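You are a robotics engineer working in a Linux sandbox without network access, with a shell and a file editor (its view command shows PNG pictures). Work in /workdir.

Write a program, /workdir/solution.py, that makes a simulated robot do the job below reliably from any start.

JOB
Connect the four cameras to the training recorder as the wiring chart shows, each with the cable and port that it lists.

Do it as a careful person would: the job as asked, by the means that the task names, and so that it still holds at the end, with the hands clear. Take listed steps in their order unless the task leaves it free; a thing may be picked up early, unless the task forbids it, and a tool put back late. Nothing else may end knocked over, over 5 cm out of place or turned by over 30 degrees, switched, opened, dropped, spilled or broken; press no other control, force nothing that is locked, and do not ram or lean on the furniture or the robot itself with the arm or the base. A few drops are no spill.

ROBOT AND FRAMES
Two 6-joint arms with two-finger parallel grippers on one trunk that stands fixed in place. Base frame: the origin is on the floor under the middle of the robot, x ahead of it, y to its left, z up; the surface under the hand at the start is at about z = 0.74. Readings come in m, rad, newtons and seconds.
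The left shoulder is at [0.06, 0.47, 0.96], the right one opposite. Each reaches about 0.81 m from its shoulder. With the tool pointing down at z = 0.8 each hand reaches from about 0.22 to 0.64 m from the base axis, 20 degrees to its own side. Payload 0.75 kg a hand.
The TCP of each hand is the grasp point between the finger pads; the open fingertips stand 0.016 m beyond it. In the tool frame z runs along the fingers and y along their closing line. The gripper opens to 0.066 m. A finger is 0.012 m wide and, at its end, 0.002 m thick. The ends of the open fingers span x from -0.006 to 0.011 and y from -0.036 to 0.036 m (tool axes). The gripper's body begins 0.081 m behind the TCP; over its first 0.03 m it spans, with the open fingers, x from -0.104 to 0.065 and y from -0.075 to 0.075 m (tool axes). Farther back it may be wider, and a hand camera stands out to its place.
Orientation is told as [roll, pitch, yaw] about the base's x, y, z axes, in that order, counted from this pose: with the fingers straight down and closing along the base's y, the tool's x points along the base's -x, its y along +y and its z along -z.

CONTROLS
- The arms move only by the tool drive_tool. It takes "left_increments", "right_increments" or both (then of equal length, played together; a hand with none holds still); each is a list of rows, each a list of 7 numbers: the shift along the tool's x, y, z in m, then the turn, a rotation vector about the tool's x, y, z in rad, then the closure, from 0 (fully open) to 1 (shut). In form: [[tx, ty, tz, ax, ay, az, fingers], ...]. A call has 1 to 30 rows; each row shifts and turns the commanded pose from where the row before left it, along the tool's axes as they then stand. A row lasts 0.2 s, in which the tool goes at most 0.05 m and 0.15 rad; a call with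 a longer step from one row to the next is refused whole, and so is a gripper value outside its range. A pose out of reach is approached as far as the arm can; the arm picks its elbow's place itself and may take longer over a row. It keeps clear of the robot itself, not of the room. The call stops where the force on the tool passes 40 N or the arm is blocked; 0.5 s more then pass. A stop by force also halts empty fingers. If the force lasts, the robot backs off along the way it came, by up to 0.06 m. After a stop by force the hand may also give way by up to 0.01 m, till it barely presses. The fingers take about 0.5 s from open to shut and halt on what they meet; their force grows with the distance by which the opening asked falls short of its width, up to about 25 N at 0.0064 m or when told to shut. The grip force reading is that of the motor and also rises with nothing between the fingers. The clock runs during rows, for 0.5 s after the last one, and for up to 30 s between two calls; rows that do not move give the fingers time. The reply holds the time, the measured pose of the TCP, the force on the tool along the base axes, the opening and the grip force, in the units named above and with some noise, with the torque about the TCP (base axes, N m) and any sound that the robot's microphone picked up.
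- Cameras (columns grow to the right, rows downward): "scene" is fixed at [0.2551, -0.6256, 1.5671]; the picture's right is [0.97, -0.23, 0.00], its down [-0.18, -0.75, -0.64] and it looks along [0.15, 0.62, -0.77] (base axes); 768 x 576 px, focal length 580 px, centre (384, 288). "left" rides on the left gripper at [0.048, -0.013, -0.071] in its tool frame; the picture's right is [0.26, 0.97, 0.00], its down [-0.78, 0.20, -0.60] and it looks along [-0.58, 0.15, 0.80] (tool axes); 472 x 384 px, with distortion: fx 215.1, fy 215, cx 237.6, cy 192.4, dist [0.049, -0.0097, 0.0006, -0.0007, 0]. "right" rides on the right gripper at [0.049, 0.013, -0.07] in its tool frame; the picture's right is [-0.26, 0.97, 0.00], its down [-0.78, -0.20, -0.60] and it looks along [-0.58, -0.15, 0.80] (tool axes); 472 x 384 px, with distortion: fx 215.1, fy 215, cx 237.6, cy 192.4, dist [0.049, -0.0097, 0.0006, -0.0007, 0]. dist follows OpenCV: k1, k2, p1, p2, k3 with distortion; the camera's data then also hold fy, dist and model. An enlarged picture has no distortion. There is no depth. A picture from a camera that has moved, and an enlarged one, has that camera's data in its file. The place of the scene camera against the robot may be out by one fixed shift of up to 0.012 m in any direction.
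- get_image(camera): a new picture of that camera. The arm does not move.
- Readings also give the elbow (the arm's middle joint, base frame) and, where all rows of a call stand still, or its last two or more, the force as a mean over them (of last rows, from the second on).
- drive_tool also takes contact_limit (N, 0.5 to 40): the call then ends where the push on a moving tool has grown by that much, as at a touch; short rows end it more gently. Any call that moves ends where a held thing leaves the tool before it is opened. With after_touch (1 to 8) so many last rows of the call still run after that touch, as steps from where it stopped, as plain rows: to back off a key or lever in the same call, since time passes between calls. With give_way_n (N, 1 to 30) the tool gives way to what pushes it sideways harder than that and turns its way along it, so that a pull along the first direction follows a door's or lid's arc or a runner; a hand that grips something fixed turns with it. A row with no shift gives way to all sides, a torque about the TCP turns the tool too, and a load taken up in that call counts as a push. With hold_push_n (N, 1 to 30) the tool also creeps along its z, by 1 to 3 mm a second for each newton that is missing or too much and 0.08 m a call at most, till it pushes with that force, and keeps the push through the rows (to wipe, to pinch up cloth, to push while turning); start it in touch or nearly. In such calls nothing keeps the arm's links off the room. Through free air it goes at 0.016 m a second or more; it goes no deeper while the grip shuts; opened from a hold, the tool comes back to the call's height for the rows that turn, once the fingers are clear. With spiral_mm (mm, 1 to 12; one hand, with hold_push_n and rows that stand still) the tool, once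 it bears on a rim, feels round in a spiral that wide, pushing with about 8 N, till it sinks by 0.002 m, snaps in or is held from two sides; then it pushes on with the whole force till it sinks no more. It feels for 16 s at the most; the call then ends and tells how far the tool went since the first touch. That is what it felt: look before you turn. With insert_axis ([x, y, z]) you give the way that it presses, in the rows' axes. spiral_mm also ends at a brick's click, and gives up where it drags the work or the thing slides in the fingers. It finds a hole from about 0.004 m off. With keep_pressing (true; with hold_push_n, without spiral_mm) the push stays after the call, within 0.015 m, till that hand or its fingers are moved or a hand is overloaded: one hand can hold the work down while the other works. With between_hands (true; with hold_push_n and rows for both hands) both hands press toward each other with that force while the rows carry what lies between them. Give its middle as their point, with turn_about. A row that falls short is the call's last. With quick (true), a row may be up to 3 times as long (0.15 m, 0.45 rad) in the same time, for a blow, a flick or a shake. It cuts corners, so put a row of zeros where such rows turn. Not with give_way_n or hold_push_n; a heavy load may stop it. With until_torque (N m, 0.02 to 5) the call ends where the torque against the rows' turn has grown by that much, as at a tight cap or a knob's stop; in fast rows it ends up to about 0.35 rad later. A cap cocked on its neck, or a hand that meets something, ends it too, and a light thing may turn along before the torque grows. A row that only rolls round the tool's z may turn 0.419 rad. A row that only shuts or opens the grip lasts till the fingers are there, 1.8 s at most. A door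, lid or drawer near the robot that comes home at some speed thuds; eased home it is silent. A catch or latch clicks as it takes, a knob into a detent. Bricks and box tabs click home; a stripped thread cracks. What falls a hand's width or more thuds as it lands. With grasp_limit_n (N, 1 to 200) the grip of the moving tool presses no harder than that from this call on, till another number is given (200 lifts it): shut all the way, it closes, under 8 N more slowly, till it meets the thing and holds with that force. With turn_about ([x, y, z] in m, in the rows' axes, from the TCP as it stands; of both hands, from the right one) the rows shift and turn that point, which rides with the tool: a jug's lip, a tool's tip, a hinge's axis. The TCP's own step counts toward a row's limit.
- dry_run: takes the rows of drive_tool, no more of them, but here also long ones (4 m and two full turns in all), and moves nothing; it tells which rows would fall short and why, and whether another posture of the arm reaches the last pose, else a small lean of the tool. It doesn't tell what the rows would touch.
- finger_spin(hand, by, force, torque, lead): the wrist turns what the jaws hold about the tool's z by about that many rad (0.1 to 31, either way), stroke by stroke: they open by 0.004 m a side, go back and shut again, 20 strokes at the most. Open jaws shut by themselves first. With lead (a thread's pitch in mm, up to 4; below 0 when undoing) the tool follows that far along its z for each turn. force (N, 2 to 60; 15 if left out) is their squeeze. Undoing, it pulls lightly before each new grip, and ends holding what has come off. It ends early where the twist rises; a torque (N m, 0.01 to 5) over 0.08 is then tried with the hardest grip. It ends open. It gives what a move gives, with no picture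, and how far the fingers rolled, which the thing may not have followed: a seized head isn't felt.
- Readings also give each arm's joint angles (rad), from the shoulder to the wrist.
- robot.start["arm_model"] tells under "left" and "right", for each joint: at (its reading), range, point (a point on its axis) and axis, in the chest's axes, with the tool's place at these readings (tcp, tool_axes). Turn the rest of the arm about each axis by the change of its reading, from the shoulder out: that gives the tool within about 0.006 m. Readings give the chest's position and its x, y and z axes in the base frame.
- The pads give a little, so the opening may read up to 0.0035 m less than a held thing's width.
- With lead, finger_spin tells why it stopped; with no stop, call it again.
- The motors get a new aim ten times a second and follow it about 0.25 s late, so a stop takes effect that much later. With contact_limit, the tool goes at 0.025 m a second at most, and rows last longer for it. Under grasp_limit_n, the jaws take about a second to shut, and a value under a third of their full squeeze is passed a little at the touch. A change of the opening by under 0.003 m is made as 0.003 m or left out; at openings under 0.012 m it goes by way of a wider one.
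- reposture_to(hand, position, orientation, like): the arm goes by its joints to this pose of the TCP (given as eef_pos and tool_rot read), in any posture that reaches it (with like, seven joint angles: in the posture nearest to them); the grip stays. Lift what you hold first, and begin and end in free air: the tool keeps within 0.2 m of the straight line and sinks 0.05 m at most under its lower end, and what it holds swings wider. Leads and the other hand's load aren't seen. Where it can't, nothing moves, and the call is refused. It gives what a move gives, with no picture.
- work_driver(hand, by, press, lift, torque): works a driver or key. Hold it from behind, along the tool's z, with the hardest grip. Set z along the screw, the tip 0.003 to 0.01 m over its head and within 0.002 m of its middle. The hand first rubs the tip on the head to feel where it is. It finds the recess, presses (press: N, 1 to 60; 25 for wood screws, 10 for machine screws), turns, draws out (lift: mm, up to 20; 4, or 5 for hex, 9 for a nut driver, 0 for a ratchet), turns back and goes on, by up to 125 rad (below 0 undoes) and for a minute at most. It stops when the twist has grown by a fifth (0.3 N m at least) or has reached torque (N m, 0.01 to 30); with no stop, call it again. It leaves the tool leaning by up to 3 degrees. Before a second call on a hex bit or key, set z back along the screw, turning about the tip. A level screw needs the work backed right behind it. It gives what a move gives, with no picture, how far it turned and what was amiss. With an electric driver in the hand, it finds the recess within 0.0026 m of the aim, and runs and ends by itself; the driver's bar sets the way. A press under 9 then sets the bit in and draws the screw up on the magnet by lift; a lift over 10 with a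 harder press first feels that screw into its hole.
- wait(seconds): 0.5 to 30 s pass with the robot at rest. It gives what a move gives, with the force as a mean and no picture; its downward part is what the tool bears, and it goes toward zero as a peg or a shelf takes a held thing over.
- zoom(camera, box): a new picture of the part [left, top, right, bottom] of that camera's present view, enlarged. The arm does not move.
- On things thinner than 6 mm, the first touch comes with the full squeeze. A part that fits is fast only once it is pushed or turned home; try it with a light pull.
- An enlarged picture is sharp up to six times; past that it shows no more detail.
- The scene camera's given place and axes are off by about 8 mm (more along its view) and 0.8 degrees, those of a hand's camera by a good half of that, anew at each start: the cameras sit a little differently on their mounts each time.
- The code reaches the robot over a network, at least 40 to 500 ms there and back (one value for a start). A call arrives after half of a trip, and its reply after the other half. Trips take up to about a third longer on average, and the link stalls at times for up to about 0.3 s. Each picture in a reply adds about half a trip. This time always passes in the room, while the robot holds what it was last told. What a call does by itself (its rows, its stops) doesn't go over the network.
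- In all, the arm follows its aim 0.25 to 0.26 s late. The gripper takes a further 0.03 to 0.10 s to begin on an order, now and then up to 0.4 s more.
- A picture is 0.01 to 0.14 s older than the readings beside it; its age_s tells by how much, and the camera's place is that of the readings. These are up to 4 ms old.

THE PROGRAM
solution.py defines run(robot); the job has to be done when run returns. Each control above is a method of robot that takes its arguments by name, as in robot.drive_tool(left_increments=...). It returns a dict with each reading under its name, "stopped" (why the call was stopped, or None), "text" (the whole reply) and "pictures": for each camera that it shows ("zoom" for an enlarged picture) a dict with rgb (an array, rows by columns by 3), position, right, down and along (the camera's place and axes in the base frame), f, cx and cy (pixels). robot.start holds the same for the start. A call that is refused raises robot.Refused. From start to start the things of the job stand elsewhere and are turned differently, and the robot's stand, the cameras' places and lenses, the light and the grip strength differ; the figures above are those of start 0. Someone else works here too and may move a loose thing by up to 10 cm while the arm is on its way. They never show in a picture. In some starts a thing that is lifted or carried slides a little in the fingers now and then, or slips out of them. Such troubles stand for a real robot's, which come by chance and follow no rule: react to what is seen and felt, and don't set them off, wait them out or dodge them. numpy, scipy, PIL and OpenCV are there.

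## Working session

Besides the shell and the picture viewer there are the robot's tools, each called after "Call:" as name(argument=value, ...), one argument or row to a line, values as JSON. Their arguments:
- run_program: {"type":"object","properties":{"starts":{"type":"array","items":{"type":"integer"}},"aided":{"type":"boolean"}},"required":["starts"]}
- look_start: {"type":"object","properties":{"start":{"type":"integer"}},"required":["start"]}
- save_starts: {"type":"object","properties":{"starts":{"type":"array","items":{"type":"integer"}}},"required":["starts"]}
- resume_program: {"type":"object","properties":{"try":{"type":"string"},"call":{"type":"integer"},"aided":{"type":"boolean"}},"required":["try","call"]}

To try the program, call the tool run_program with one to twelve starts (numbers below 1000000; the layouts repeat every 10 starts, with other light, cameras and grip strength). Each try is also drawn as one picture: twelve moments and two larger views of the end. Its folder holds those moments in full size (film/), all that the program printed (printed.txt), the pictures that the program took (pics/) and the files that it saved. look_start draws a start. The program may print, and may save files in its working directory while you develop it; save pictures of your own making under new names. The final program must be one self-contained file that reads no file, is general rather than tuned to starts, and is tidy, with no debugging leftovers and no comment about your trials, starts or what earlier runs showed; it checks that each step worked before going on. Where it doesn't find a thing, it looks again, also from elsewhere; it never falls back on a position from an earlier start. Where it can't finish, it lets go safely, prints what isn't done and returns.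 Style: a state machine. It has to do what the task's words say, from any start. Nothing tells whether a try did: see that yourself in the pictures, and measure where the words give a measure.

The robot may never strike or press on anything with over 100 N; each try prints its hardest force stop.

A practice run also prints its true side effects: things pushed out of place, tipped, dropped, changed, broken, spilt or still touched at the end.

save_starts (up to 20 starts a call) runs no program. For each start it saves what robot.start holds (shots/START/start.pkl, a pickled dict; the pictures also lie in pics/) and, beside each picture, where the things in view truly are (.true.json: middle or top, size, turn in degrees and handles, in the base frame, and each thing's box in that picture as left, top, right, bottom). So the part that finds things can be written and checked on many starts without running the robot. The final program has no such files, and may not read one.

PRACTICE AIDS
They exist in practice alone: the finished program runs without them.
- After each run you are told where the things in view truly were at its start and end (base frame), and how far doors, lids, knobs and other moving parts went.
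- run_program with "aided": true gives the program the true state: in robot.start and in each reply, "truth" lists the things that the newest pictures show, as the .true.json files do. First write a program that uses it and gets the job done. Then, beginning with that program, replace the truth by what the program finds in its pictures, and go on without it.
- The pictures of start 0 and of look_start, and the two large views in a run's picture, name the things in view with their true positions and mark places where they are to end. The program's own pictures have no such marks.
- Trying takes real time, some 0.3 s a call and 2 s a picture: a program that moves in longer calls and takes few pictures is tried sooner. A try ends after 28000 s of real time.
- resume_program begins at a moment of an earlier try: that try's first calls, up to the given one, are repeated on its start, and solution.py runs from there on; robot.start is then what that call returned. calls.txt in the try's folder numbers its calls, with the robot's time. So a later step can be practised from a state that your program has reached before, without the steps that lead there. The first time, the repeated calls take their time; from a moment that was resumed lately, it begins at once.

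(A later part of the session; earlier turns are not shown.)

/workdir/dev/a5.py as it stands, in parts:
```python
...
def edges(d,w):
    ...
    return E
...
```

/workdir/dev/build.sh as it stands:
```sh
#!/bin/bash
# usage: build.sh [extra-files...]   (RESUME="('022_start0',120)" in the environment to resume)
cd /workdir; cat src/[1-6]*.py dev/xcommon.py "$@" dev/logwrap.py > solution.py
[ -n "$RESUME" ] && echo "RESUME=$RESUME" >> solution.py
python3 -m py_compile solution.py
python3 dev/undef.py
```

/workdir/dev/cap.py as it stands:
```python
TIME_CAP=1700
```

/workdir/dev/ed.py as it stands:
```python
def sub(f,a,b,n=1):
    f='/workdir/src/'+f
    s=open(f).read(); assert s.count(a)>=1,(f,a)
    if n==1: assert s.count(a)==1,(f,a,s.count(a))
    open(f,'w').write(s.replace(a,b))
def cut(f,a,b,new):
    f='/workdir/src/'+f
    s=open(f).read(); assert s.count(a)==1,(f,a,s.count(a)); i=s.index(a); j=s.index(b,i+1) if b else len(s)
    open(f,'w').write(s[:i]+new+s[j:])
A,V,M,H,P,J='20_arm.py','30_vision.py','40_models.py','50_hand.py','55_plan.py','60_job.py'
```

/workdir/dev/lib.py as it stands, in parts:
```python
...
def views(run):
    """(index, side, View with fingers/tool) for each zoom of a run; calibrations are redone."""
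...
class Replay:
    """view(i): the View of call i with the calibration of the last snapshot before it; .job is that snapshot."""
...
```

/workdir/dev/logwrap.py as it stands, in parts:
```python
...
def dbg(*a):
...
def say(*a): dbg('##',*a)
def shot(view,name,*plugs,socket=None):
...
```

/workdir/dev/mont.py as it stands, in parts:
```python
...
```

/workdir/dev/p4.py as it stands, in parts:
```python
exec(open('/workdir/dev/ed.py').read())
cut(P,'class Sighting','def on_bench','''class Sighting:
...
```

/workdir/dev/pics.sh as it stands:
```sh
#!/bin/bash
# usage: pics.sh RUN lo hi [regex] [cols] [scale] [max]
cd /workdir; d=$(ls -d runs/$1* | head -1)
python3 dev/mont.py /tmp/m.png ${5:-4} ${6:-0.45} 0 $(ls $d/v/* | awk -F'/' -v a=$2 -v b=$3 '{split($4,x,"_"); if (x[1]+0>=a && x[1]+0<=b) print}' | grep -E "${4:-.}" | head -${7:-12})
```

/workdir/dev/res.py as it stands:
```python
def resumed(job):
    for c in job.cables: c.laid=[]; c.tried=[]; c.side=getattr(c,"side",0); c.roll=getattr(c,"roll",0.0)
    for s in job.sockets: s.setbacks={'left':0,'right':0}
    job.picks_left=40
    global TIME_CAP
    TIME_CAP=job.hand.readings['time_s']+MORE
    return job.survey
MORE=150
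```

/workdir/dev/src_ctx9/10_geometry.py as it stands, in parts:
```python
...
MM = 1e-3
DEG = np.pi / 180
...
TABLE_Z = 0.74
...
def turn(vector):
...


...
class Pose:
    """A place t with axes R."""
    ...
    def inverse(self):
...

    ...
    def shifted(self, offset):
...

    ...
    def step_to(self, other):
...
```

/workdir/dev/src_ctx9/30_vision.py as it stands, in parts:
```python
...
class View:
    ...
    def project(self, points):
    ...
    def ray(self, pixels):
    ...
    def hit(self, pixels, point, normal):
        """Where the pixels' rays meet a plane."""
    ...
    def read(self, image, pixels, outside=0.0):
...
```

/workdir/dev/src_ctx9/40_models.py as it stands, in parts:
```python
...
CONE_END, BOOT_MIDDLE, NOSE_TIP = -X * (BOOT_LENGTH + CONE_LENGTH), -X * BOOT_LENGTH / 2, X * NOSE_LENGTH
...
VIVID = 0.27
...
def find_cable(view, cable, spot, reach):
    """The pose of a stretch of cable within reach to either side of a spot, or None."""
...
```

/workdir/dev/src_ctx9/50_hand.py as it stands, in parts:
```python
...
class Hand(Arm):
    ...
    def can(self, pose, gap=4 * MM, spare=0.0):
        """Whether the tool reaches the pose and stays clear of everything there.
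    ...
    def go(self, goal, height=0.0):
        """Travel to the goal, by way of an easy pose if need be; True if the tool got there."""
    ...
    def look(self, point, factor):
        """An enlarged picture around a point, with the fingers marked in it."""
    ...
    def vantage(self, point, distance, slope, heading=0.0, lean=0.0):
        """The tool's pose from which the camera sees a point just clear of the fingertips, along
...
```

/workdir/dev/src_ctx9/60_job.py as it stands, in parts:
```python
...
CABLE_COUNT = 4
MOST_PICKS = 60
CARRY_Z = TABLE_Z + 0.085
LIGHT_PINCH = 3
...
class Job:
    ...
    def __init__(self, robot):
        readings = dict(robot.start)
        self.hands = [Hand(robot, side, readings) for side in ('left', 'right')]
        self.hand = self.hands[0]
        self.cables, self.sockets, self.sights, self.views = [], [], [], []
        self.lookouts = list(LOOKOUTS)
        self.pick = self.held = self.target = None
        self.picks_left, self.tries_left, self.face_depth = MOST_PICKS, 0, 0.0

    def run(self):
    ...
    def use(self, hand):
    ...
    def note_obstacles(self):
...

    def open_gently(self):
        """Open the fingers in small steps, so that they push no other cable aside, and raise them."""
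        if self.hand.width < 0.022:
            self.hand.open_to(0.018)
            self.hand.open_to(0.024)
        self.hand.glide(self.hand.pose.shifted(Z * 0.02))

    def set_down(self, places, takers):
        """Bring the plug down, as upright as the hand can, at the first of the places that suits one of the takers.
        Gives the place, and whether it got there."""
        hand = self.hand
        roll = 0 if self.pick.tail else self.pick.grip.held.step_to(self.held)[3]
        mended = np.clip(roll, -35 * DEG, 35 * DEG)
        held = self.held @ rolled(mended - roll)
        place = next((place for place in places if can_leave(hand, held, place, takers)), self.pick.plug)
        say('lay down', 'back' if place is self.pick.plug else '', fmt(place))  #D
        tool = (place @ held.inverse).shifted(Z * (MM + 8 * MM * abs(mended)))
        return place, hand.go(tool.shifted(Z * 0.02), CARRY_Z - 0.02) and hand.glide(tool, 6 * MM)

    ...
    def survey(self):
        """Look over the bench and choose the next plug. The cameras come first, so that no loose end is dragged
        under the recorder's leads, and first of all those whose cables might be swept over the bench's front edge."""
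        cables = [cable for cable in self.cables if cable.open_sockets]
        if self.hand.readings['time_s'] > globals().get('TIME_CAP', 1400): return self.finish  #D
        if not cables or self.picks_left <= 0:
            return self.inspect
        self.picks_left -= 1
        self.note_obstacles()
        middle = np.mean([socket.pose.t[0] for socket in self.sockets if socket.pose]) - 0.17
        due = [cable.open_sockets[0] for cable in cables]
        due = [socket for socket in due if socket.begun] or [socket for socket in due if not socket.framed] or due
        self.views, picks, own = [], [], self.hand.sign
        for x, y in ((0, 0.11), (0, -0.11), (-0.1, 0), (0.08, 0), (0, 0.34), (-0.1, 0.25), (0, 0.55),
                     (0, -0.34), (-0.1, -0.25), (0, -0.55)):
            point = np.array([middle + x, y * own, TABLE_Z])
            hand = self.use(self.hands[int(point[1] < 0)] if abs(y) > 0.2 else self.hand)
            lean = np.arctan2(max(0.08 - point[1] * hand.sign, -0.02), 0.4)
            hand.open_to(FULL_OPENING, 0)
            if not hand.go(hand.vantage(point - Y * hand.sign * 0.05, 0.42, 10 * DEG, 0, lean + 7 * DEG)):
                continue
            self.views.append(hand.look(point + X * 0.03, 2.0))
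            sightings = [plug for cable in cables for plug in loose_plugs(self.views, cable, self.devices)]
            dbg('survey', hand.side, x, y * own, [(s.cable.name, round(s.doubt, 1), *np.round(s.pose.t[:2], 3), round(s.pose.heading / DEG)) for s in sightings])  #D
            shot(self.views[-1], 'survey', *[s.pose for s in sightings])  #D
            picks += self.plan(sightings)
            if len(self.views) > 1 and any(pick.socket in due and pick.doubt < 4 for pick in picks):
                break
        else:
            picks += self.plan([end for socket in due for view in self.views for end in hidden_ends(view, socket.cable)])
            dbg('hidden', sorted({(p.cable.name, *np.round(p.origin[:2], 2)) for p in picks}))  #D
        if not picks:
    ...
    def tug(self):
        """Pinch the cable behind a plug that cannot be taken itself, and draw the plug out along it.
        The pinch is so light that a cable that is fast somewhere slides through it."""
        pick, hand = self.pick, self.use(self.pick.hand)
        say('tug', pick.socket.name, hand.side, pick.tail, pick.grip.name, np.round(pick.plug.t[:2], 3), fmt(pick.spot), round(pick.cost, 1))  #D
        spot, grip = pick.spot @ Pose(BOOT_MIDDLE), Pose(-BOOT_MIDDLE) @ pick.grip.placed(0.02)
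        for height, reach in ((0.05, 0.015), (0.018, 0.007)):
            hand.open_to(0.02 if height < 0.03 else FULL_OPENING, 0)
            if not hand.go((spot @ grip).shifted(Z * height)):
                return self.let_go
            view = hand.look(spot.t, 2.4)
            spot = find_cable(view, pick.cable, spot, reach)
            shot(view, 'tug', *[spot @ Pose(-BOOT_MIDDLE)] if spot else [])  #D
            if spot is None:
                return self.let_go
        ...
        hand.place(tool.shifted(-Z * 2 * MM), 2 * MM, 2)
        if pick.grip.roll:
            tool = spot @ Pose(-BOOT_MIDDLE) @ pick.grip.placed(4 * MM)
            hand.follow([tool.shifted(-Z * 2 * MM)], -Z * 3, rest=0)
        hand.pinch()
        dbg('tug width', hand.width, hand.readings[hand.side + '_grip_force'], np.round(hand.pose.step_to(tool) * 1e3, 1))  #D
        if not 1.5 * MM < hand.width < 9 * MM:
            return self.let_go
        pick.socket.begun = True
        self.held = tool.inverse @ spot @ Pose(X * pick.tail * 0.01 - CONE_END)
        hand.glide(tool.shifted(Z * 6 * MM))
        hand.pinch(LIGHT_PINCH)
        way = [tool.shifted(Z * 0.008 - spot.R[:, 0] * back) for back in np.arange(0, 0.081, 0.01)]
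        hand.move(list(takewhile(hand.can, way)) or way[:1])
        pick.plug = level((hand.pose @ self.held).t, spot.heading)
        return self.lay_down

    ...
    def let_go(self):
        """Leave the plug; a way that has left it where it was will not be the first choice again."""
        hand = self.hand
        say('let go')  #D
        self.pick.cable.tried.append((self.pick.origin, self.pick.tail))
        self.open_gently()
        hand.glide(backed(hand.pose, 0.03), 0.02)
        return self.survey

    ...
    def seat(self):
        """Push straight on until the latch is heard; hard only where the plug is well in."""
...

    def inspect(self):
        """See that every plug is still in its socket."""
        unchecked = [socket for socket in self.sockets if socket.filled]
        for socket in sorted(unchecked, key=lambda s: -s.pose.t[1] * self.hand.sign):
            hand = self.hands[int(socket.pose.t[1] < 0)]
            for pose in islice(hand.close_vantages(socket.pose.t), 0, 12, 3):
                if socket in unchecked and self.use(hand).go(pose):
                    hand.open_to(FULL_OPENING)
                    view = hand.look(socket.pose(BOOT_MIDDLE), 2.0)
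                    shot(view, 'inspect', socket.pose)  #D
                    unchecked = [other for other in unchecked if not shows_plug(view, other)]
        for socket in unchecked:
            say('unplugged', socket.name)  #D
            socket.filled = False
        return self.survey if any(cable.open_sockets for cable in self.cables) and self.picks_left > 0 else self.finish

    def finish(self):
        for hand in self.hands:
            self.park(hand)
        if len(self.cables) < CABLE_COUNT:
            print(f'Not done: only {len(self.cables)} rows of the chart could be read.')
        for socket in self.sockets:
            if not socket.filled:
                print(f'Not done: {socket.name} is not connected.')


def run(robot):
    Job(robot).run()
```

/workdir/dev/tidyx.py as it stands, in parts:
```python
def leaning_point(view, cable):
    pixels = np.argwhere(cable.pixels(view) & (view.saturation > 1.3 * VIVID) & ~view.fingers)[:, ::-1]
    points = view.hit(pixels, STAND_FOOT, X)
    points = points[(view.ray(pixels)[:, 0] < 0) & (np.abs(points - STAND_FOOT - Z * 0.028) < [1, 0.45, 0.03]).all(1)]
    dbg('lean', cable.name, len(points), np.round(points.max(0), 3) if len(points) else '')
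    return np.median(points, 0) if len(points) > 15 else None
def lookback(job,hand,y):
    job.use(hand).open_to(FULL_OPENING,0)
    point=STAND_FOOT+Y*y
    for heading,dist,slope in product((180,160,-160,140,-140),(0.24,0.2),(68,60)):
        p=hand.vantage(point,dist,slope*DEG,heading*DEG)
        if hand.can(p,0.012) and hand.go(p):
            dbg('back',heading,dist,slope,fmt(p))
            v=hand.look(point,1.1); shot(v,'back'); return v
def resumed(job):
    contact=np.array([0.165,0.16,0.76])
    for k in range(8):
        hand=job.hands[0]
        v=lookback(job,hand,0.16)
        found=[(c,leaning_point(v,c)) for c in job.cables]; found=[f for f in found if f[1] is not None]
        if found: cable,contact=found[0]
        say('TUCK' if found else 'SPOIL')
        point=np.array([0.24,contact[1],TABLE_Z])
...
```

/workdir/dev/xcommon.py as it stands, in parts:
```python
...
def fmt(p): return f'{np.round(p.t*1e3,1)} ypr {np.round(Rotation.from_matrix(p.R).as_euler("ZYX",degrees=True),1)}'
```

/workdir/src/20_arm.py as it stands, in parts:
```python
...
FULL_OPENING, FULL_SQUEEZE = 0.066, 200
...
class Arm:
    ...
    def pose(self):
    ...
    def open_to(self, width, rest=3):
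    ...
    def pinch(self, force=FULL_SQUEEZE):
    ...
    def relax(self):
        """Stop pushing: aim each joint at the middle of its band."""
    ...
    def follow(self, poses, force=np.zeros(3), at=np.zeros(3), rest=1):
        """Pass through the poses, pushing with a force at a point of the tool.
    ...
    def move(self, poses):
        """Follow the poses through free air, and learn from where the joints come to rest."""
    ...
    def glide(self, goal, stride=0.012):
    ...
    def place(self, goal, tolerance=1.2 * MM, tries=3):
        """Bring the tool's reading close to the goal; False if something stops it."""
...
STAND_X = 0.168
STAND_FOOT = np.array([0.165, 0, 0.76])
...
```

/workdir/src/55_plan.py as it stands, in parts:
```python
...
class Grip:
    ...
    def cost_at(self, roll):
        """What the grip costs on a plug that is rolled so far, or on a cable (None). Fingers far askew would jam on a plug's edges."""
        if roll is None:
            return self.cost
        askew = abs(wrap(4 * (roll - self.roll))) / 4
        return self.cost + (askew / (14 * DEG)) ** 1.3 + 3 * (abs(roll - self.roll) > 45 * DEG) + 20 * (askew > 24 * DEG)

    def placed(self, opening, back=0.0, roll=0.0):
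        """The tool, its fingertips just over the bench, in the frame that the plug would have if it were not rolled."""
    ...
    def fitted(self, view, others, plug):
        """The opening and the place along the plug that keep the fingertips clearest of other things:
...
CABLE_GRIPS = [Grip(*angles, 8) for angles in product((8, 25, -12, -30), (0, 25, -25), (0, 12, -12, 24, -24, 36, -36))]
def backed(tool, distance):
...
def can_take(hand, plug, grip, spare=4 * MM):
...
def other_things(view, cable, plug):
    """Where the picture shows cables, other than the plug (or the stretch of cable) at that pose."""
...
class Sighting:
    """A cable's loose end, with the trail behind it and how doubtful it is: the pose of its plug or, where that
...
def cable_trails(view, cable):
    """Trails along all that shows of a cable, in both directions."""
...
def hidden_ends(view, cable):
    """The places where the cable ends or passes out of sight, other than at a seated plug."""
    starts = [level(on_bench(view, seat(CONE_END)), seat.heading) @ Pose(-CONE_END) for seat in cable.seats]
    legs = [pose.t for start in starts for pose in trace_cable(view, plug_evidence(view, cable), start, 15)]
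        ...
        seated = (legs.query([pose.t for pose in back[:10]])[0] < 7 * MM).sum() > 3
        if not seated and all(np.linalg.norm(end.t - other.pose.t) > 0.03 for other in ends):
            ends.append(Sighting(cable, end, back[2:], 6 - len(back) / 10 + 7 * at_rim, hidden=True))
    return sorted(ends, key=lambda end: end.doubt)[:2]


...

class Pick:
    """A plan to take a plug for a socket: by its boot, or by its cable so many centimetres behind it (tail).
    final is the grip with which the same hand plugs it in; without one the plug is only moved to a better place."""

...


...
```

View /tmp/m.png

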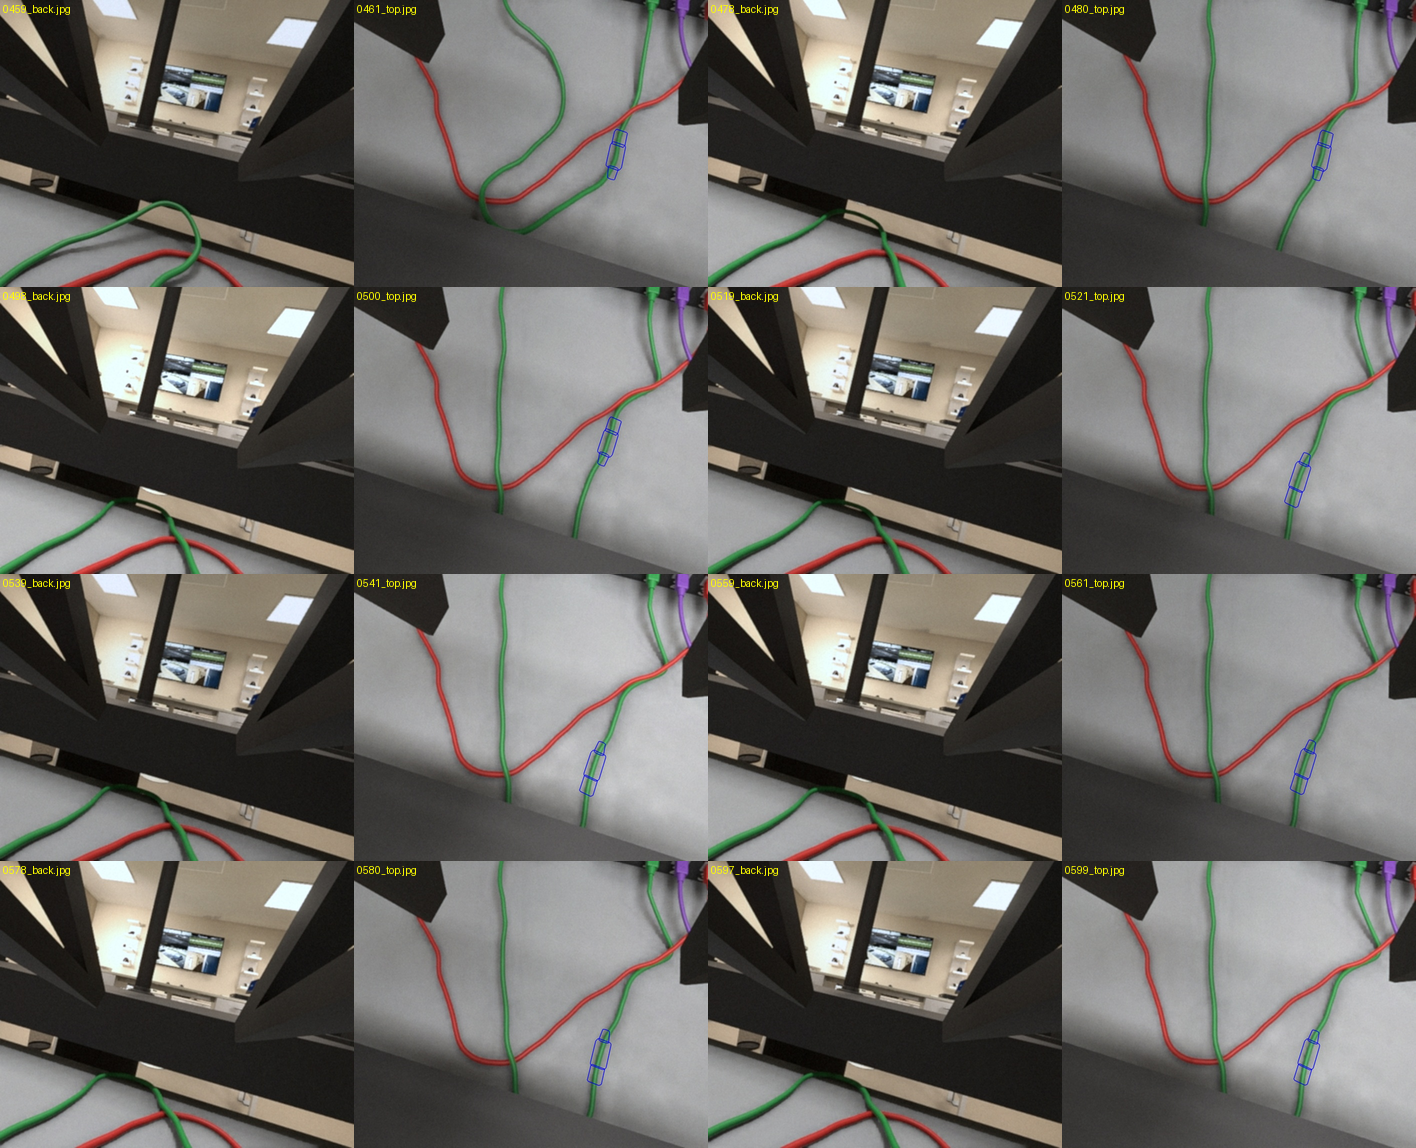

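```bash
cd /workdir && python3 dev/brief.py 039_start123 | cut -c1-150 | head -50; grep -n "hidden" runs/039_start12*/dbg.txt | cut -c1-260 | head -20
```

```text
== 039_start123
60 Rc L (21,0,0) d21 [.27 .038] -92 g l e HOME
95 Pc R (21,0,9) d21 [.242 -.069] 96 g l e HOME
129 Gc R (25,0,0) r [.354 -.049] 68 g l >(41.8.6.)
151 Gc L (21,-15,-17) d21 [.388 -.038] 64 g l e HOME
185 Oc L (25,0,0) r [.376 .155] -76 g l >(37.-10.-75.)
209 Oc R (21,30,9) d21 [.369 .019] -76 g l RG >(371.7-24.5-42.9) g
234 Oc R (21,15,9) d21 [.355 -.012] -76 g l RG >(357.1-3.8-45.6) g
260 Oc R (25,30,9) d25 [.341 -.015] -84 g l e HOME
293 tug Gp R 5 (8,0,-24) [.462 -.01 ] 72. w.0
309 tug Gp R 7 (8,0,-24) [.463 -.009] 68. w.0
327 tug Gp R 12 (8,0,-12) [.463 -.01 ] 28. w.004 >(39.8.75.)
349 Gp L (17,0,-9) d17 [.43 .037] 68 g l e not home [.8 -4.3 1.5] e HOME
400 Rp L (40,0,0) d40 [.194 .206] -148 g l e !stop !stop HOME
454 tug Op L 9 (8,0,0) [.469 .027] -44. !route
480 tug Op L 12 (8,0,0) [.47 .025] -4. w.004 >(43.-12.-6.)
501 Op R (21,42,17) d21 [.459 -.058] -64
503 tug Op R 5 (8,0,12) [.462 -.056] -6. w.0
520 tug Op L 12 (8,0,0) [.459 -.048] -48. w.0032 >(31.-16.-9.)
542 Op R (25,42,9) d25 [.457 -.051] -36
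544 Op R (21,0,26) d21 [.46 -.049] -36 g l e not home [1.3 3.9 .9] e HOME
616 tug Pp R 3 (8,0,12) [.43 -.354] -72. w.0015
651 tug Pp R 1 (25,0,0) [.431 -.354] -64. w.001
684 tug Pp R 3 (8,0,0) [.4 -.33] -76. w.0013
717 tug Pp R 1 (8,0,0) [.373 -.164] -64. w.0032 >(29.-14.-9.)
756 tug Pp R 1 (25,0,0) [.207 -.038] 168. w.004 >(39.10.6.) !stop
794 tug Pp L 3 (8,0,0) [.205 .001] -176. w.006 >(37.-10.-9.)
817 Pp R (40,0,0) d40 [.284 -.219] -104
820 Pp L (40,0,26) d40 [.282 -.217] -108
823 Pp R (40,-15,26) d40 [.287 -.228] -104
828 Pp L (40,0,26) d40 [.281 -.217] -108
836 Pp L (32,-30,35) d32 [.284 -.218] -104
839 Pp R (40,-15,26) d40 [.282 -.229] -108 g l RG >(283.2-214.6-9.8) l e HOME INSPECT
runs/039_start121/dbg.txt:296:[342] hidden [('green', 0.32, -0.09), ('green', 0.34, -0.13), ('green', 0.34, 0.1), ('green', 0.35, 0.14), ('green', 0.36, -0.16), ('green', 0.4, -0.17), ('green', 0.44, -0.1), ('green', 0.45, -0.05), ('green', 0.45, -0.02), ('gre
runs/039_start121/dbg.txt:312:[369] hidden [('green', 0.32, -0.09), ('green', 0.33, -0.12), ('green', 0.34, 0.09), ('green', 0.35, 0.12), ('green', 0.36, -0.16), ('green', 0.38, 0.23), ('green', 0.44, -0.09), ('green', 0.45, -0.02), ('green', 0.46, -0.02), ('g
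runs/039_start121/dbg.txt:331:[406] hidden [('green', 0.26, -0.04), ('green', 0.29, -0.09), ('green', 0.32, 0.09), ('green', 0.35, 0.16), ('green', 0.4, -0.15), ('green', 0.43, -0.1), ('green', 0.44, -0.03), ('green', 0.47, -0.04), ('green', 0.47, -0.03), ('re
runs/039_start121/dbg.txt:351:[445] hidden [('green', 0.26, -0.04), ('green', 0.29, -0.08), ('green', 0.32, 0.09), ('green', 0.33, 0.13), ('green', 0.36, -0.14), ('green', 0.4, -0.15), ('green', 0.42, -0.1), ('green', 0.45, -0.03), ('green', 0.47, -0.02), ('gr
runs/039_start121/dbg.txt:436:[556] hidden [('purple', 0.19, -0.19), ('purple', 0.19, -0.18), ('purple', 0.2, -0.18), ('purple', 0.35, -0.23), ('purple', 0.37, -0.13), ('purple', 0.38, -0.11), ('purple', 0.38, -0.06), ('purple', 0.39, -0.07)]
runs/039_start121/dbg.txt:452:[583] hidden [('purple', 0.19, -0.18), ('purple', 0.35, -0.18), ('purple', 0.36, -0.18), ('purple', 0.36, -0.13), ('purple', 0.38, -0.29), ('purple', 0.38, -0.11), ('purple', 0.38, -0.05), ('purple', 0.38, -0.04)]
runs/039_start123/dbg.txt:393:[453] hidden [('orange', 0.28, 0.05), ('orange', 0.31, 0.08), ('orange', 0.37, 0.14), ('orange', 0.38, -0.19), ('orange', 0.44, 0.64), ('orange', 0.46, 0.05), ('orange', 0.47, 0.03), ('orange', 0.47, 0.65), ('orange', 0.48, 0.02),
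runs/039_start123/dbg.txt:410:[479] hidden [('orange', 0.27, 0.05), ('orange', 0.3, 0.07), ('orange', 0.34, 0.62), ('orange', 0.37, 0.14), ('orange', 0.38, -0.18), ('orange', 0.4, 0.62), ('orange', 0.46, 0.06), ('orange', 0.47, 0.02), ('orange', 0.48, 0.02), (
runs/039_start123/dbg.txt:499:[615] hidden [('purple', 0.2, 0.17), ('purple', 0.2, 0.18), ('purple', 0.21, 0.16), ('purple', 0.24, 0.08), ('purple', 0.25, 0.06), ('purple', 0.27, -0.02), ('purple', 0.35, -0.1), ('purple', 0.36, -0.14), ('purple', 0.37, -0.19),
runs/039_start123/dbg.txt:516:[650] hidden [('purple', 0.2, 0.17), ('purple', 0.2, 0.18), ('purple', 0.21, 0.15), ('purple', 0.24, 0.07), ('purple', 0.25, 0.05), ('purple', 0.27, -0.02), ('purple', 0.35, -0.11), ('purple', 0.35, -0.1), ('purple', 0.36, -0.13),
runs/039_start123/dbg.txt:533:[683] hidden [('purple', 0.2, 0.17), ('purple', 0.21, 0.16), ('purple', 0.24, 0.07), ('purple', 0.25, 0.05), ('purple', 0.27, -0.02), ('purple', 0.35, -0.11), ('purple', 0.35, -0.1), ('purple', 0.36, -0.13), ('purple', 0.37, -0.19
runs/039_start123/dbg.txt:550:[716] hidden [('purple', 0.2, 0.17), ('purple', 0.21, 0.16), ('purple', 0.25, 0.05), ('purple', 0.25, 0.06), ('purple', 0.27, -0.02), ('purple', 0.35, -0.11), ('purple', 0.35, -0.1), ('purple', 0.36, -0.13), ('purple', 0.37, -0.19
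runs/039_start123/dbg.txt:569:[755] hidden [('purple', 0.21, -0.04), ('purple', 0.22, -0.04), ('purple', 0.23, -0.04), ('purple', 0.27, -0.05), ('purple', 0.31, -0.09), ('purple', 0.33, -0.17), ('purple', 0.33, -0.13), ('purple', 0.34, -0.15), ('purple', 0.38,
runs/039_start123/dbg.txt:589:[794] hidden [('purple', 0.18, 0.0), ('purple', 0.21, 0.0), ('purple', 0.23, -0.0), ('purple', 0.28, -0.0), ('purple', 0.38, -0.02), ('purple', 0.39, -0.25), ('purple', 0.39, -0.19), ('purple', 0.4, -0.13), ('purple', 0.41, -0.11)
runs/039_start129/dbg.txt:461:[542] hidden [('red', 0.19, 0.03), ('red', 0.21, 0.04), ('red', 0.24, 0.06), ('red', 0.31, 0.1), ('red', 0.32, 0.1), ('red', 0.4, 0.14), ('red', 0.41, 0.13), ('red', 0.41, 0.14), ('red', 0.42, 0.14), ('red', 0.42, 0.38), ('red', 0
runs/039_start129/dbg.txt:477:[569] hidden [('red', 0.2, 0.04), ('red', 0.21, 0.05), ('red', 0.26, 0.09), ('red', 0.33, 0.13), ('red', 0.38, 0.15), ('red', 0.4, 0.14), ('red', 0.42, 0.13), ('red', 0.43, 0.12), ('red', 0.43, 0.38)]
runs/039_start129/dbg.txt:496:[608] hidden [('red', 0.2, 0.08), ('red', 0.21, 0.08), ('red', 0.26, 0.11), ('red', 0.3, 0.13), ('red', 0.38, 0.12), ('red', 0.38, 0.13), ('red', 0.39, 0.11), ('red', 0.39, 0.12), ('red', 0.39, 0.13)]
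runs/039_start129/dbg.txt:516:[636] hidden [('red', 0.2, 0.08), ('red', 0.21, 0.08), ('red', 0.26, 0.11), ('red', 0.29, 0.12), ('red', 0.3, 0.13), ('red', 0.38, 0.12), ('red', 0.38, 0.13), ('red', 0.39, 0.11), ('red', 0.4, 0.12)]
runs/039_start129/dbg.txt:536:[664] hidden [('red', 0.2, 0.08), ('red', 0.21, 0.08), ('red', 0.25, 0.11), ('red', 0.3, 0.13), ('red', 0.38, 0.11), ('red', 0.38, 0.12), ('red', 0.38, 0.13), ('red', 0.39, 0.12), ('red', 0.39, 0.13)]
runs/039_start129/dbg.txt:556:[704] hidden [('red', 0.22, 0.1), ('red', 0.22, 0.11), ('red', 0.32, 0.07), ('red', 0.33, 0.07), ('red', 0.33, 0.08), ('red', 0.37, 0.14), ('red', 0.38, 0.19), ('red', 0.43, 0.38)]
```

```bash
cd /workdir && cat > /tmp/e2.py <<'E'
exec(open('/workdir/dev/ed.py').read())
# rolled cable grips last
sub(P,'''        """What the grip costs on a plug that is rolled so far, or on a cable (None). Fingers far askew would jam on a plug's edges."""
        if roll is None:
            return self.cost
''','''        """What the grip costs on a plug that is rolled so far, or on a cable (None).
        Fingers far askew would jam on a plug's edges, and pass over a cable."""
        if roll is None:
            return self.cost + 6 * (abs(self.roll) > 20 * DEG)
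''')
# phantom ends
sub(P,'''        if not seated and all(np.linalg.norm(end.t - other.pose.t) > 0.03 for other in ends):
            ends.append(Sighting(cable, end, back[2:], 6 - len(back) / 10 + 7 * at_rim, hidden=True))
''','''        to_seat = any(np.linalg.norm(end(X * 0.07) - seat(CONE_END)) < 0.08 for seat in cable.seats)
        if not seated and all(np.linalg.norm(end.t - other.pose.t) > 0.03 for other in ends):
            ends.append(Sighting(cable, end, back[2:], 6 - len(back) / 10 + 7 * at_rim + 9 * to_seat, hidden=True))
''')
sub(P,'''class Pick:
''','''def leaning_point(view, cable):
    """Where the cable shows against the face of the stand, or None."""
    pixels = np.argwhere(cable.pixels(view) & (view.saturation > 1.3 * VIVID) & ~view.fingers)[:, ::-1]
    points = view.hit(pixels[view.ray(pixels)[:, 0] < 0], STAND_FOOT, X)
    points = points[(np.abs(points - STAND_FOOT - Z * 0.033) < [1, 0.45, 0.034]).all(1)]
    dbg('lean', cable.name, len(points), np.round(points.max(0), 3) if len(points) else '')  #D
    return np.median(points, 0) if len(points) > 15 else None


def leg_pinches(view, cable, hand, apex):
    """The ways to pinch a leg of the cable's loop a little before its apex, as (cost, spot, grip)."""
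    spots = [pose @ Pose(-BOOT_MIDDLE) for trail in cable_trails(view, cable)[:4] for pose in trail[2:-2]
             if np.linalg.norm(pose.t - apex) < 0.17]
    grips = sorted((grip for grip in CABLE_GRIPS if not grip.roll), key=lambda grip: grip.cost)
    return [(grip.cost + 30 * grip.fitted(view, other_things(view, cable, spot), spot)[0] + 3 * abs(spot.R[1, 0])
             + 50 * abs(spot(BOOT_MIDDLE)[0] - STAND_X - 0.075)
             + sum(2 * (np.linalg.norm(place - spot.t) < 0.04) for place, _ in cable.tried), spot, grip)
            for spot in spots for grip in islice((grip for grip in grips if can_take(hand, spot, grip)), 1)]


class Pick:
''')
# job
sub(J,"MOST_PICKS = 60\n","MOST_PICKS, MOST_TUCKS = 60, 8\n")
sub(J,"        self.picks_left, self.tries_left, self.face_depth = MOST_PICKS, 0, 0.0\n",
      "        self.picks_left, self.tucks_left, self.tries_left = MOST_PICKS, MOST_TUCKS, 0\n        self.face_depth, self.leaning = 0.0, None\n")
sub(J,'''    def open_gently(self):
''','''    def look_down(self, point):
        """A picture of the bench around a point, from high above it; None if the hand does not get there."""
        hand = self.hand
        lean = np.arctan2(max(0.08 - point[1] * hand.sign, -0.02), 0.4)
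        hand.open_to(FULL_OPENING, 0)
        if not hand.go(hand.vantage(point - Y * hand.sign * 0.05, 0.42, 10 * DEG, 0, lean + 7 * DEG)):
            return None
        return hand.look(point + X * 0.03, 2.0)

    def pinch_cable(self, cable, spot, grip):
        """Come down on a stretch of cable in steps, finding it anew, and pinch it.
        Gives its pose and the tool's, or None if the fingers do not hold it."""
        hand = self.hand
        spot, over, down = (spot @ Pose(BOOT_MIDDLE), *(Pose(-BOOT_MIDDLE) @ grip.placed(opening) for opening in (0.02, 4 * MM)))
        for height, reach in ((0.05, 0.015), (0.018, 0.007)):
            hand.open_to(0.02 if height < 0.03 else FULL_OPENING, 0)
            if not hand.go((spot @ over).shifted(Z * height)):
                return None
            view = hand.look(spot.t, 2.4)
            spot = find_cable(view, cable, spot, reach)
            shot(view, 'tug', *[spot @ Pose(-BOOT_MIDDLE)] if spot else [])  #D
            if spot is None:
                return None
        tool = spot @ over
        hand.place(tool.shifted(Z * 0.011), 1.5 * MM, 2)
        hand.place(tool.shifted(-Z * 2 * MM), 2 * MM, 2)
        if grip.roll:
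            tool = spot @ down
            hand.follow([tool.shifted(-Z * 2 * MM)], -Z * 3, rest=0)
        hand.pinch()
        dbg('tug width', hand.width, hand.readings[hand.side + '_grip_force'], np.round(hand.pose.step_to(tool) * 1e3, 1))  #D
        return (spot, tool) if 1.5 * MM < hand.width < 9 * MM else None

    def open_gently(self):
''')
cut(J,"            hand = self.use(self.hands[int(point[1] < 0)] if abs(y) > 0.2 else self.hand)","            sightings = [plug for cable",
'''            hand = self.use(self.hands[int(point[1] < 0)] if abs(y) > 0.2 else self.hand)
            view = self.look_down(point)
            if view is None:
                continue
            self.views.append(view)
''')
sub(J,"            hand = self.use(self.hands[int(point[1] < 0)] if abs(y) > 0.2 else self.hand)\n","            self.use(self.hands[int(point[1] < 0)] if abs(y) > 0.2 else self.hand)\n")
sub(J,"dbg('survey', hand.side,","dbg('survey', self.hand.side,")
cut(J,"        spot, grip = pick.spot @ Pose(BOOT_MIDDLE), Pose(-BOOT_MIDDLE) @ pick.grip.placed(0.02)\n        for","        pick.socket.begun = True\n        self.held = tool.inverse",
'''        pinched = self.pinch_cable(pick.cable, pick.spot, pick.grip)
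        if pinched is None:
            return self.let_go
        spot, tool = pinched
''')
sub(J,'''        if not cables or self.picks_left <= 0:
            return self.inspect
''','''        if not cables or self.picks_left <= 0:
            return self.check_stand
''')
sub(J,'''    def inspect(self):
''','''    def check_stand(self):
        """Look back along the foot of the stand for a loop of cable that leans on it."""
        self.note_obstacles()
        for hand in sorted(self.hands, key=lambda hand: hand is not self.hand):
            point = STAND_FOOT + Y * 0.16 * hand.sign
            poses = (hand.vantage(point, distance, slope * DEG, heading * DEG)
                     for heading, distance, slope in product((180, 160, -160, 140, -140), (0.24, 0.2), (68, 60)))
            self.use(hand).open_to(FULL_OPENING, 0)
            if not any(hand.go(pose) for pose in islice((pose for pose in poses if hand.can(pose, 0.012)), 4)):
                continue
            view = hand.look(point, 1.1)
            shot(view, 'back')  #D
            for cable in self.cables:
                apex = leaning_point(view, cable)
                if apex is not None:
                    self.leaning = cable, apex
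                    return self.tuck if self.tucks_left > 0 else self.inspect
        self.leaning = None
        return self.inspect

    def tuck(self):
        """Draw a leaning loop off the stand by one of its legs, and let it back, low, into the gap underneath."""
        (cable, apex), self.tucks_left = self.leaning, self.tucks_left - 1
        hand = self.use(self.hands[int(apex[1] < 0)])
        view = self.look_down(np.array([STAND_X + 0.08, apex[1], TABLE_Z]))
        ways = leg_pinches(view, cable, hand, apex) if view else []
        if not ways:
            return self.check_stand
        _, spot, grip = min(ways, key=lambda way: way[0])
        say('tuck', cable.name, fmt(spot), grip.name)  #D
        shot(view, 'tuck', spot)  #D
        cable.tried.append((spot.t, None))
        pinched = self.pinch_cable(cable, spot, grip)
        if pinched:
            spot, tool = pinched
            away = spot.R[:, 0] * np.sign(spot.R[0, 0])
            dipped = Pose(spot.t + Z * 2 * MM, turn(np.cross(away, Z) * 10 * DEG)) @ tool.shifted(-spot.t)
            hand.relax()
            for backs in ((0.01, 0.02, 0.03, 0.04), np.arange(0.035, -0.001, -0.005)):
                hand.move(list(takewhile(lambda pose: hand.can(pose, 0), (dipped.shifted(away * back) for back in backs))) or [hand.pose])
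        self.leave()
        return self.check_stand

    def inspect(self):
''')
sub(J,'''    def set_down(self, places, takers):
''','''    def leave(self):
        """Let go and take the fingers out from among the cables."""
        self.open_gently()
        self.hand.glide(backed(self.hand.pose, 0.03), 0.02)

    def set_down(self, places, takers):
''')
sub(J,'''        hand = self.hand
        say('let go')  #D
        self.pick.cable.tried.append((self.pick.origin, self.pick.tail))
        self.open_gently()
        hand.glide(backed(hand.pose, 0.03), 0.02)
''','''        say('let go')  #D
        self.pick.cable.tried.append((self.pick.origin, self.pick.tail))
        self.leave()
''')
sub(J,'''                print(f'Not done: {socket.name} is not connected.')
''','''                print(f'Not done: {socket.name} is not connected.')
        if self.leaning:
            print(f'Not done: the {self.leaning[0].name} cable may still lean on the stand.')
''')
E
python3 /tmp/e2.py && dev/build.sh dev/cap.py; sed -n '/69\] /p;/7[0-9]\] /p' runs/039_start126/dbg.txt | sed -n 1,22p | cut -c1-220; grep -n "^\[33[0-9]\]\|^\[34[0-9]\]" runs/039_start125/dbg.txt | cut -c1-220
```

```text
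[69] down [ 2.5 -4.   5.5 18.7  2.3 -4.5]
[71]    [stopped] stopped in row 3 (left hand): the held thing left the tool; the commanded pose is now the measured one
[72]    [stopped] stopped in row 1 (left hand): the held thing left the tool; the commanded pose is now the measured one
[73]    [stopped] stopped in row 1 (left hand): the held thing left the tool; the commanded pose is now the measured one
[73] down again [ 0.5 -4.4  5.3 21.8 -2.6 -4.5]
[74] -- lift t 138 cpu 12
[74] width 0.013
[76] held 130 0.82 [ 5.3  0.3 -4.7] ypr [0.9 0.1 0.8] w 0.013
[76] -- regrip t 140 cpu 12
[76] ## regrip
[76] ## lay down  [291.8 121.  745.5] ypr [-117.1    0.     0. ]
[169] held 97 0.97 [1.1 0.  0.1] ypr [-0.  -4.1  0.1] w 0.0128
[169] -- regrip t 287 cpu 18
[169] ## regrip
[169] ## lay down  [353.1  -1.1 745.5] ypr [71.5  0.   0. ]
[174] -- grasp t 298 cpu 19
[174] grasp the purple cable's camera (21, 0, 0) [354.4  -2.7 745.5] ypr [71.5  0.   0. ]
[176] lying 132 1.0 [353.9  -2.6 743.8] ypr [70.  -0.6 -0.1]
[176] opening 0.025849999999999998 0 0.0
[178] lying 155 0.98 [353.2  -2.8 744.2] ypr [70.1 -0.   0.4]
[269] shove 11 [11.6 -0.3 -0.3] [-0.1  0.1  0.4] [-20.2, -5.9, 2.4]
[270]    [text] heard: snap
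290:[333] down [ 8.3  1.7  4.4 -2.8 23.1  2.3]
291:[335]    [stopped] stopped in row 3 (right hand): the held thing left the tool; the commanded pose is now the measured one
292:[337]    [stopped] stopped in row 2 (right hand): the force on the tool passed its limit at 54 N (the readings are from after the stop); the commanded pose is now the me
293:[338] down again [ 5.8  2.6  4.6 -0.1 10.6 -1.8]
294:[339] -- lift t 516 cpu 35
295:[339] width 0.0132
296:[341] held 15 0.13 [ 4.4  2.4 -3.2] ypr [5.2 8.9 0.7] w 0.0128
297:[341] held 109 0.74 [ 5.9 -0.9 -6.8] ypr [-2.2  2.6 -0.1] w 0.0128
298:[341] -- regrip t 517 cpu 35
299:[341] ## regrip
300:[341] ## lay down  [430.1  28.6 745.5] ypr [47.5  0.   0. ]
301:[346] -- grasp t 526 cpu 36
302:[346] grasp the orange cable's recorder port (32, 0, 0) [429.3  29.8 745.5] ypr [47.5  0.   0. ]
303:[348] lying 125 0.98 [429.8  29.4 747.2] ypr [46.8 -0.3 -0.2]
304:[348] opening 0.025849999999999998 0 0.0
```

```bash
cd /workdir && cat > /tmp/e3.py <<'E'
exec(open('/workdir/dev/ed.py').read())
sub(J,'''            hand.relax()
            hand.open_to(grip.span + 2 * MM)
            hand.place(pick.plug @ tool, 1.5 * MM, 2)
''','''            hand.glide((pick.plug @ tool).shifted(Z * 7 * MM))
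            hand.open_to(grip.span + 3 * MM)
            hand.glide(pick.plug @ tool, 3 * MM)
''')
E
python3 /tmp/e3.py && RESUME="[('039_start128',456)]" dev/build.sh dev/res.py
```

```text
(no output)
```

```bash
cd /workdir && tail -1 solution.py && grep -c "def tuck" solution.py && grep -n "grip.span + 3" solution.py
```

```text
RESUME=[('039_start128',456)]
1
1684:            hand.open_to(grip.span + 3 * MM)
```

Call:
resume_program(
  try="runs/039_start128",
  call=456,
)

```text
start 128: the program ran to its end; ended at 1139 s after 95 calls; force stops 0; side effects: none; picture: runs/044_start128/film.png
truly, at the start (base frame, m): red network cable middle [0.294, 0.218, 0.743]; red plug middle [0.194, 0.064, 0.745], turned 155.0 degrees; red plug middle [0.237, 0.043, 0.745], turned 155.0 degrees; green network cable middle [0.336, -0.179, 0.743]; green plug middle [0.314, 0.004, 0.745], turned -1.0 degrees; green plug middle [0.362, 0.003, 0.745], turned -1.0 degrees; orange network cable middle [0.419, 0.376, 0.744]; orange plug middle [0.373, 0.203, 0.745], turned 164.0 degrees; orange plug middle [0.419, 0.189, 0.745], turned 164.0 degrees; purple network cable middle [0.249, -0.245, 0.743]; purple plug middle [0.253, -0.061, 0.745], turned -9.0 degrees; purple plug middle [0.3, -0.068, 0.745], turned -9.0 degrees
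truly, at the end (base frame, m): red network cable middle [0.304, 0.186, 0.752]; red plug middle [0.457, -0.008, 0.772], turned -90.0 degrees; red plug middle [0.457, 0.38, 0.772], turned -89.0 degrees; green network cable middle [0.281, 0.132, 0.754]; green plug middle [0.457, 0.244, 0.772], turned -88.0 degrees; green plug middle [0.457, 0.064, 0.772], turned -90.0 degrees; orange network cable middle [0.356, -0.21, 0.754]; orange plug middle [0.457, -0.044, 0.772], turned -89.0 degrees; orange plug middle [0.457, -0.224, 0.772], turned -92.0 degrees; purple network cable middle [0.304, -0.166, 0.753]; purple plug middle [0.457, 0.028, 0.772], turned -90.0 degrees; purple plug middle [0.457, -0.36, 0.772], turned -91.0 degrees; teal t-shirt middle [0.321, -0.736, 0.786], its own corners (two of the hem, then the upper outer ends) [[0.364, -0.638, 0.742], [0.345, -0.67, 0.741], [0.281, -0.64, 0.771], [0.296, -0.64, 0.744]], the middle of its top edge [0.3, -0.795, 0.819], 12% lying open
```

```bash
cd /workdir && cut -c1-170 runs/044_start128/dbg.txt | grep -v "lean.* 0 $" | head -60; dev/pics.sh 044_start128 0 999 'back|tuck' 4 0.5 16
```

```text
[456] -- survey t 904 cpu 1
[456] -- check_stand t 904 cpu 1
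[459] lean orange 18 [0.165 0.047 0.768]
[459] -- tuck t 914 cpu 1
[461] ## tuck orange [ 326.5 -224.4  745.5] ypr [0. 0. 0.] (8, 0, 0)
[468] tug width 0.0032 31.9 [ 0.6 -0.6 -1.1  1.4  1.6 -6.6]
[475] -- check_stand t 948 cpu 1
[478] lean orange 11 [0.165 0.005 0.768]
[481] lean green 174 [0.165 0.173 0.768]
[481] -- tuck t 971 cpu 2
[483] ## tuck green [302.5 130.7 745.5] ypr [-8.  0.  0.] (8, 0, 0)
[490] tug width 0.0039 31.8 [-0.7  1.  -0.8  3.1  1.1 -3.1]
[497] -- check_stand t 1004 cpu 3
[503] lean orange 17 [0.165 0.004 0.768]
[503] -- tuck t 1027 cpu 3
[505] ## tuck orange [ 322.  -220.6  745.5] ypr [12.  0.  0.] (8, 0, 0)
[513] tug width 0.0032 32.4 [ 2.  -2.9 -1.4  4.   7.8  3.5]
[520] -- check_stand t 1062 cpu 4
[523] lean orange 10 [0.165 0.013 0.768]
[526] -- inspect t 1085 cpu 4
[530] shows the red cable's camera 0.88
[533] shows the green cable's camera 0.92
[536] shows the green cable's recorder port 0.78
[539] shows the red cable's recorder port 0.64
[539] shows the purple cable's recorder port 0.78
[543] shows the orange cable's recorder port 0.65
[546] shows the orange cable's camera 0.69
[549] shows the purple cable's camera 0.92
[549] -- finish t 1133 cpu 5
```

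View /tmp/m.png

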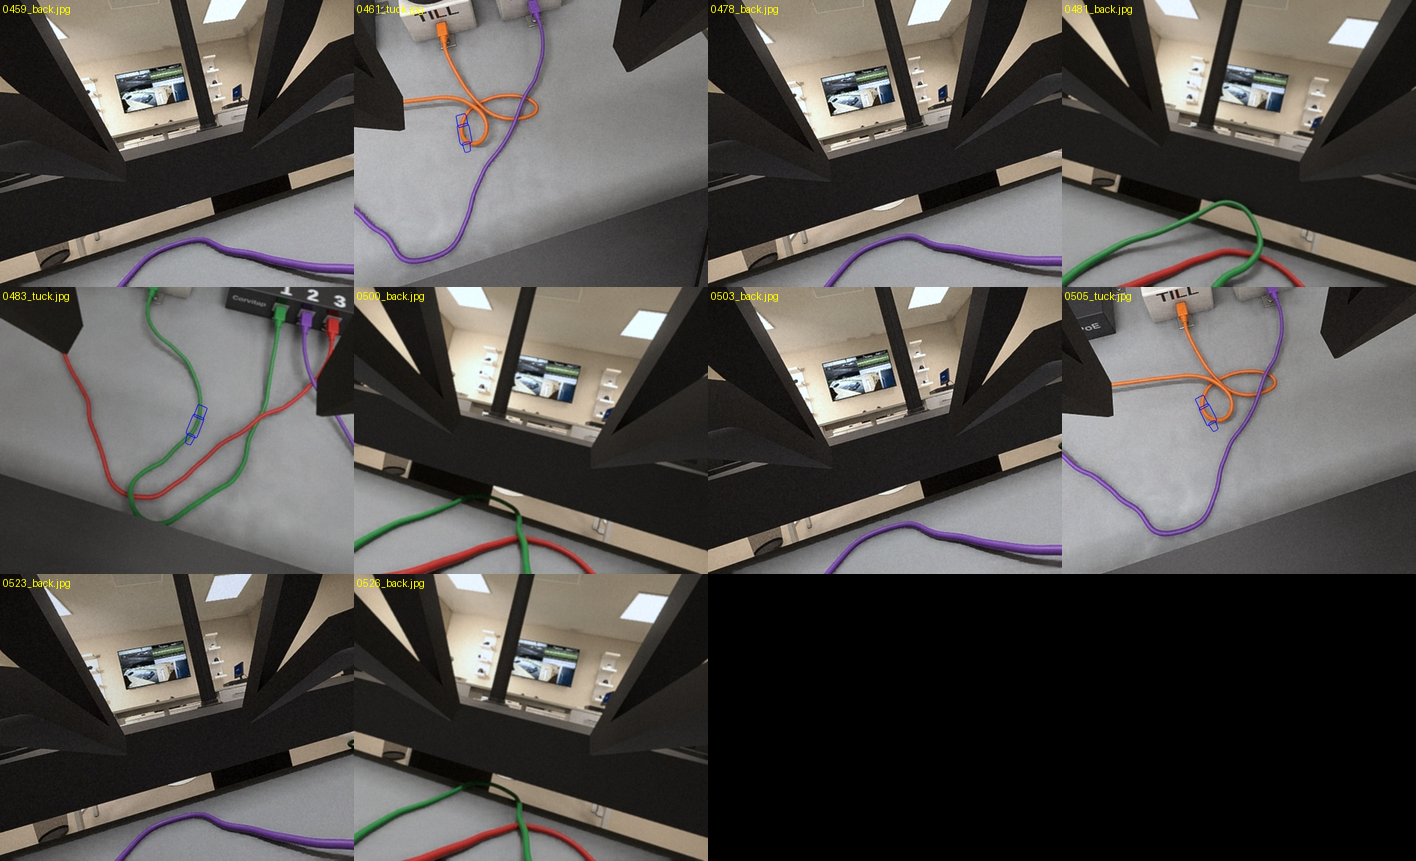

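```bash
cd /workdir && cat > /tmp/g.py <<'E'
exec(open('/workdir/dev/lib.py').read())
R=Replay('044_start128'); R.base=456
ims=[]
for i in (459,503,481,500):
    v=R.view(i); im=np.uint8(np.clip(v.rgb*1.3,0,255)).copy()
    p=np.array([[0.165,y,0.76] for y in np.arange(-0.5,0.6,0.01)]); p=p[v.camera.inverse(p)[:,2]>0.03]
    cv2.polylines(im,[np.int32(v.project(p))],False,(255,255,0),1)
    for c in R.job.cables:
        m=c.pixels(v)&(v.saturation>1.3*VIVID)&~v.fingers
        o=cv2.morphologyEx(np.uint8(m),cv2.MORPH_OPEN,np.ones((3,3)))>0
        r=[]
        for k in (m,o):
            px=np.argwhere(k)[:,::-1]; P=v.hit(px,STAND_FOOT,X); ok=(np.abs(P-STAND_FOOT-Z*0.033)<[1,0.45,0.034]).all(1)&(v.ray(px)[:,0]<0)
            r.append(ok.sum()); 
            if k is m: im[px[ok,1],px[ok,0]]=(0,255,255); r.append(np.round(v.saturation[px[ok,1],px[ok,0]].mean(),2) if ok.any() else 0)
        print(i,c.name,r)
    ims.append(cv2.resize(im[::-1,::-1,::-1],None,fx=1.35,fy=1.35))
cv2.imwrite('/tmp/m.png',np.vstack([np.hstack(ims[:2]),np.hstack(ims[2:])]))
E
python3 /tmp/g.py 2>&1 | grep -v "(0), 0, np.int64(0)"
```

```text
459 orange [np.int64(18), np.float32(0.38), np.int64(0)]
503 orange [np.int64(17), np.float32(0.38), np.int64(0)]
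481 green [np.int64(174), np.float32(0.39), np.int64(140)]
```

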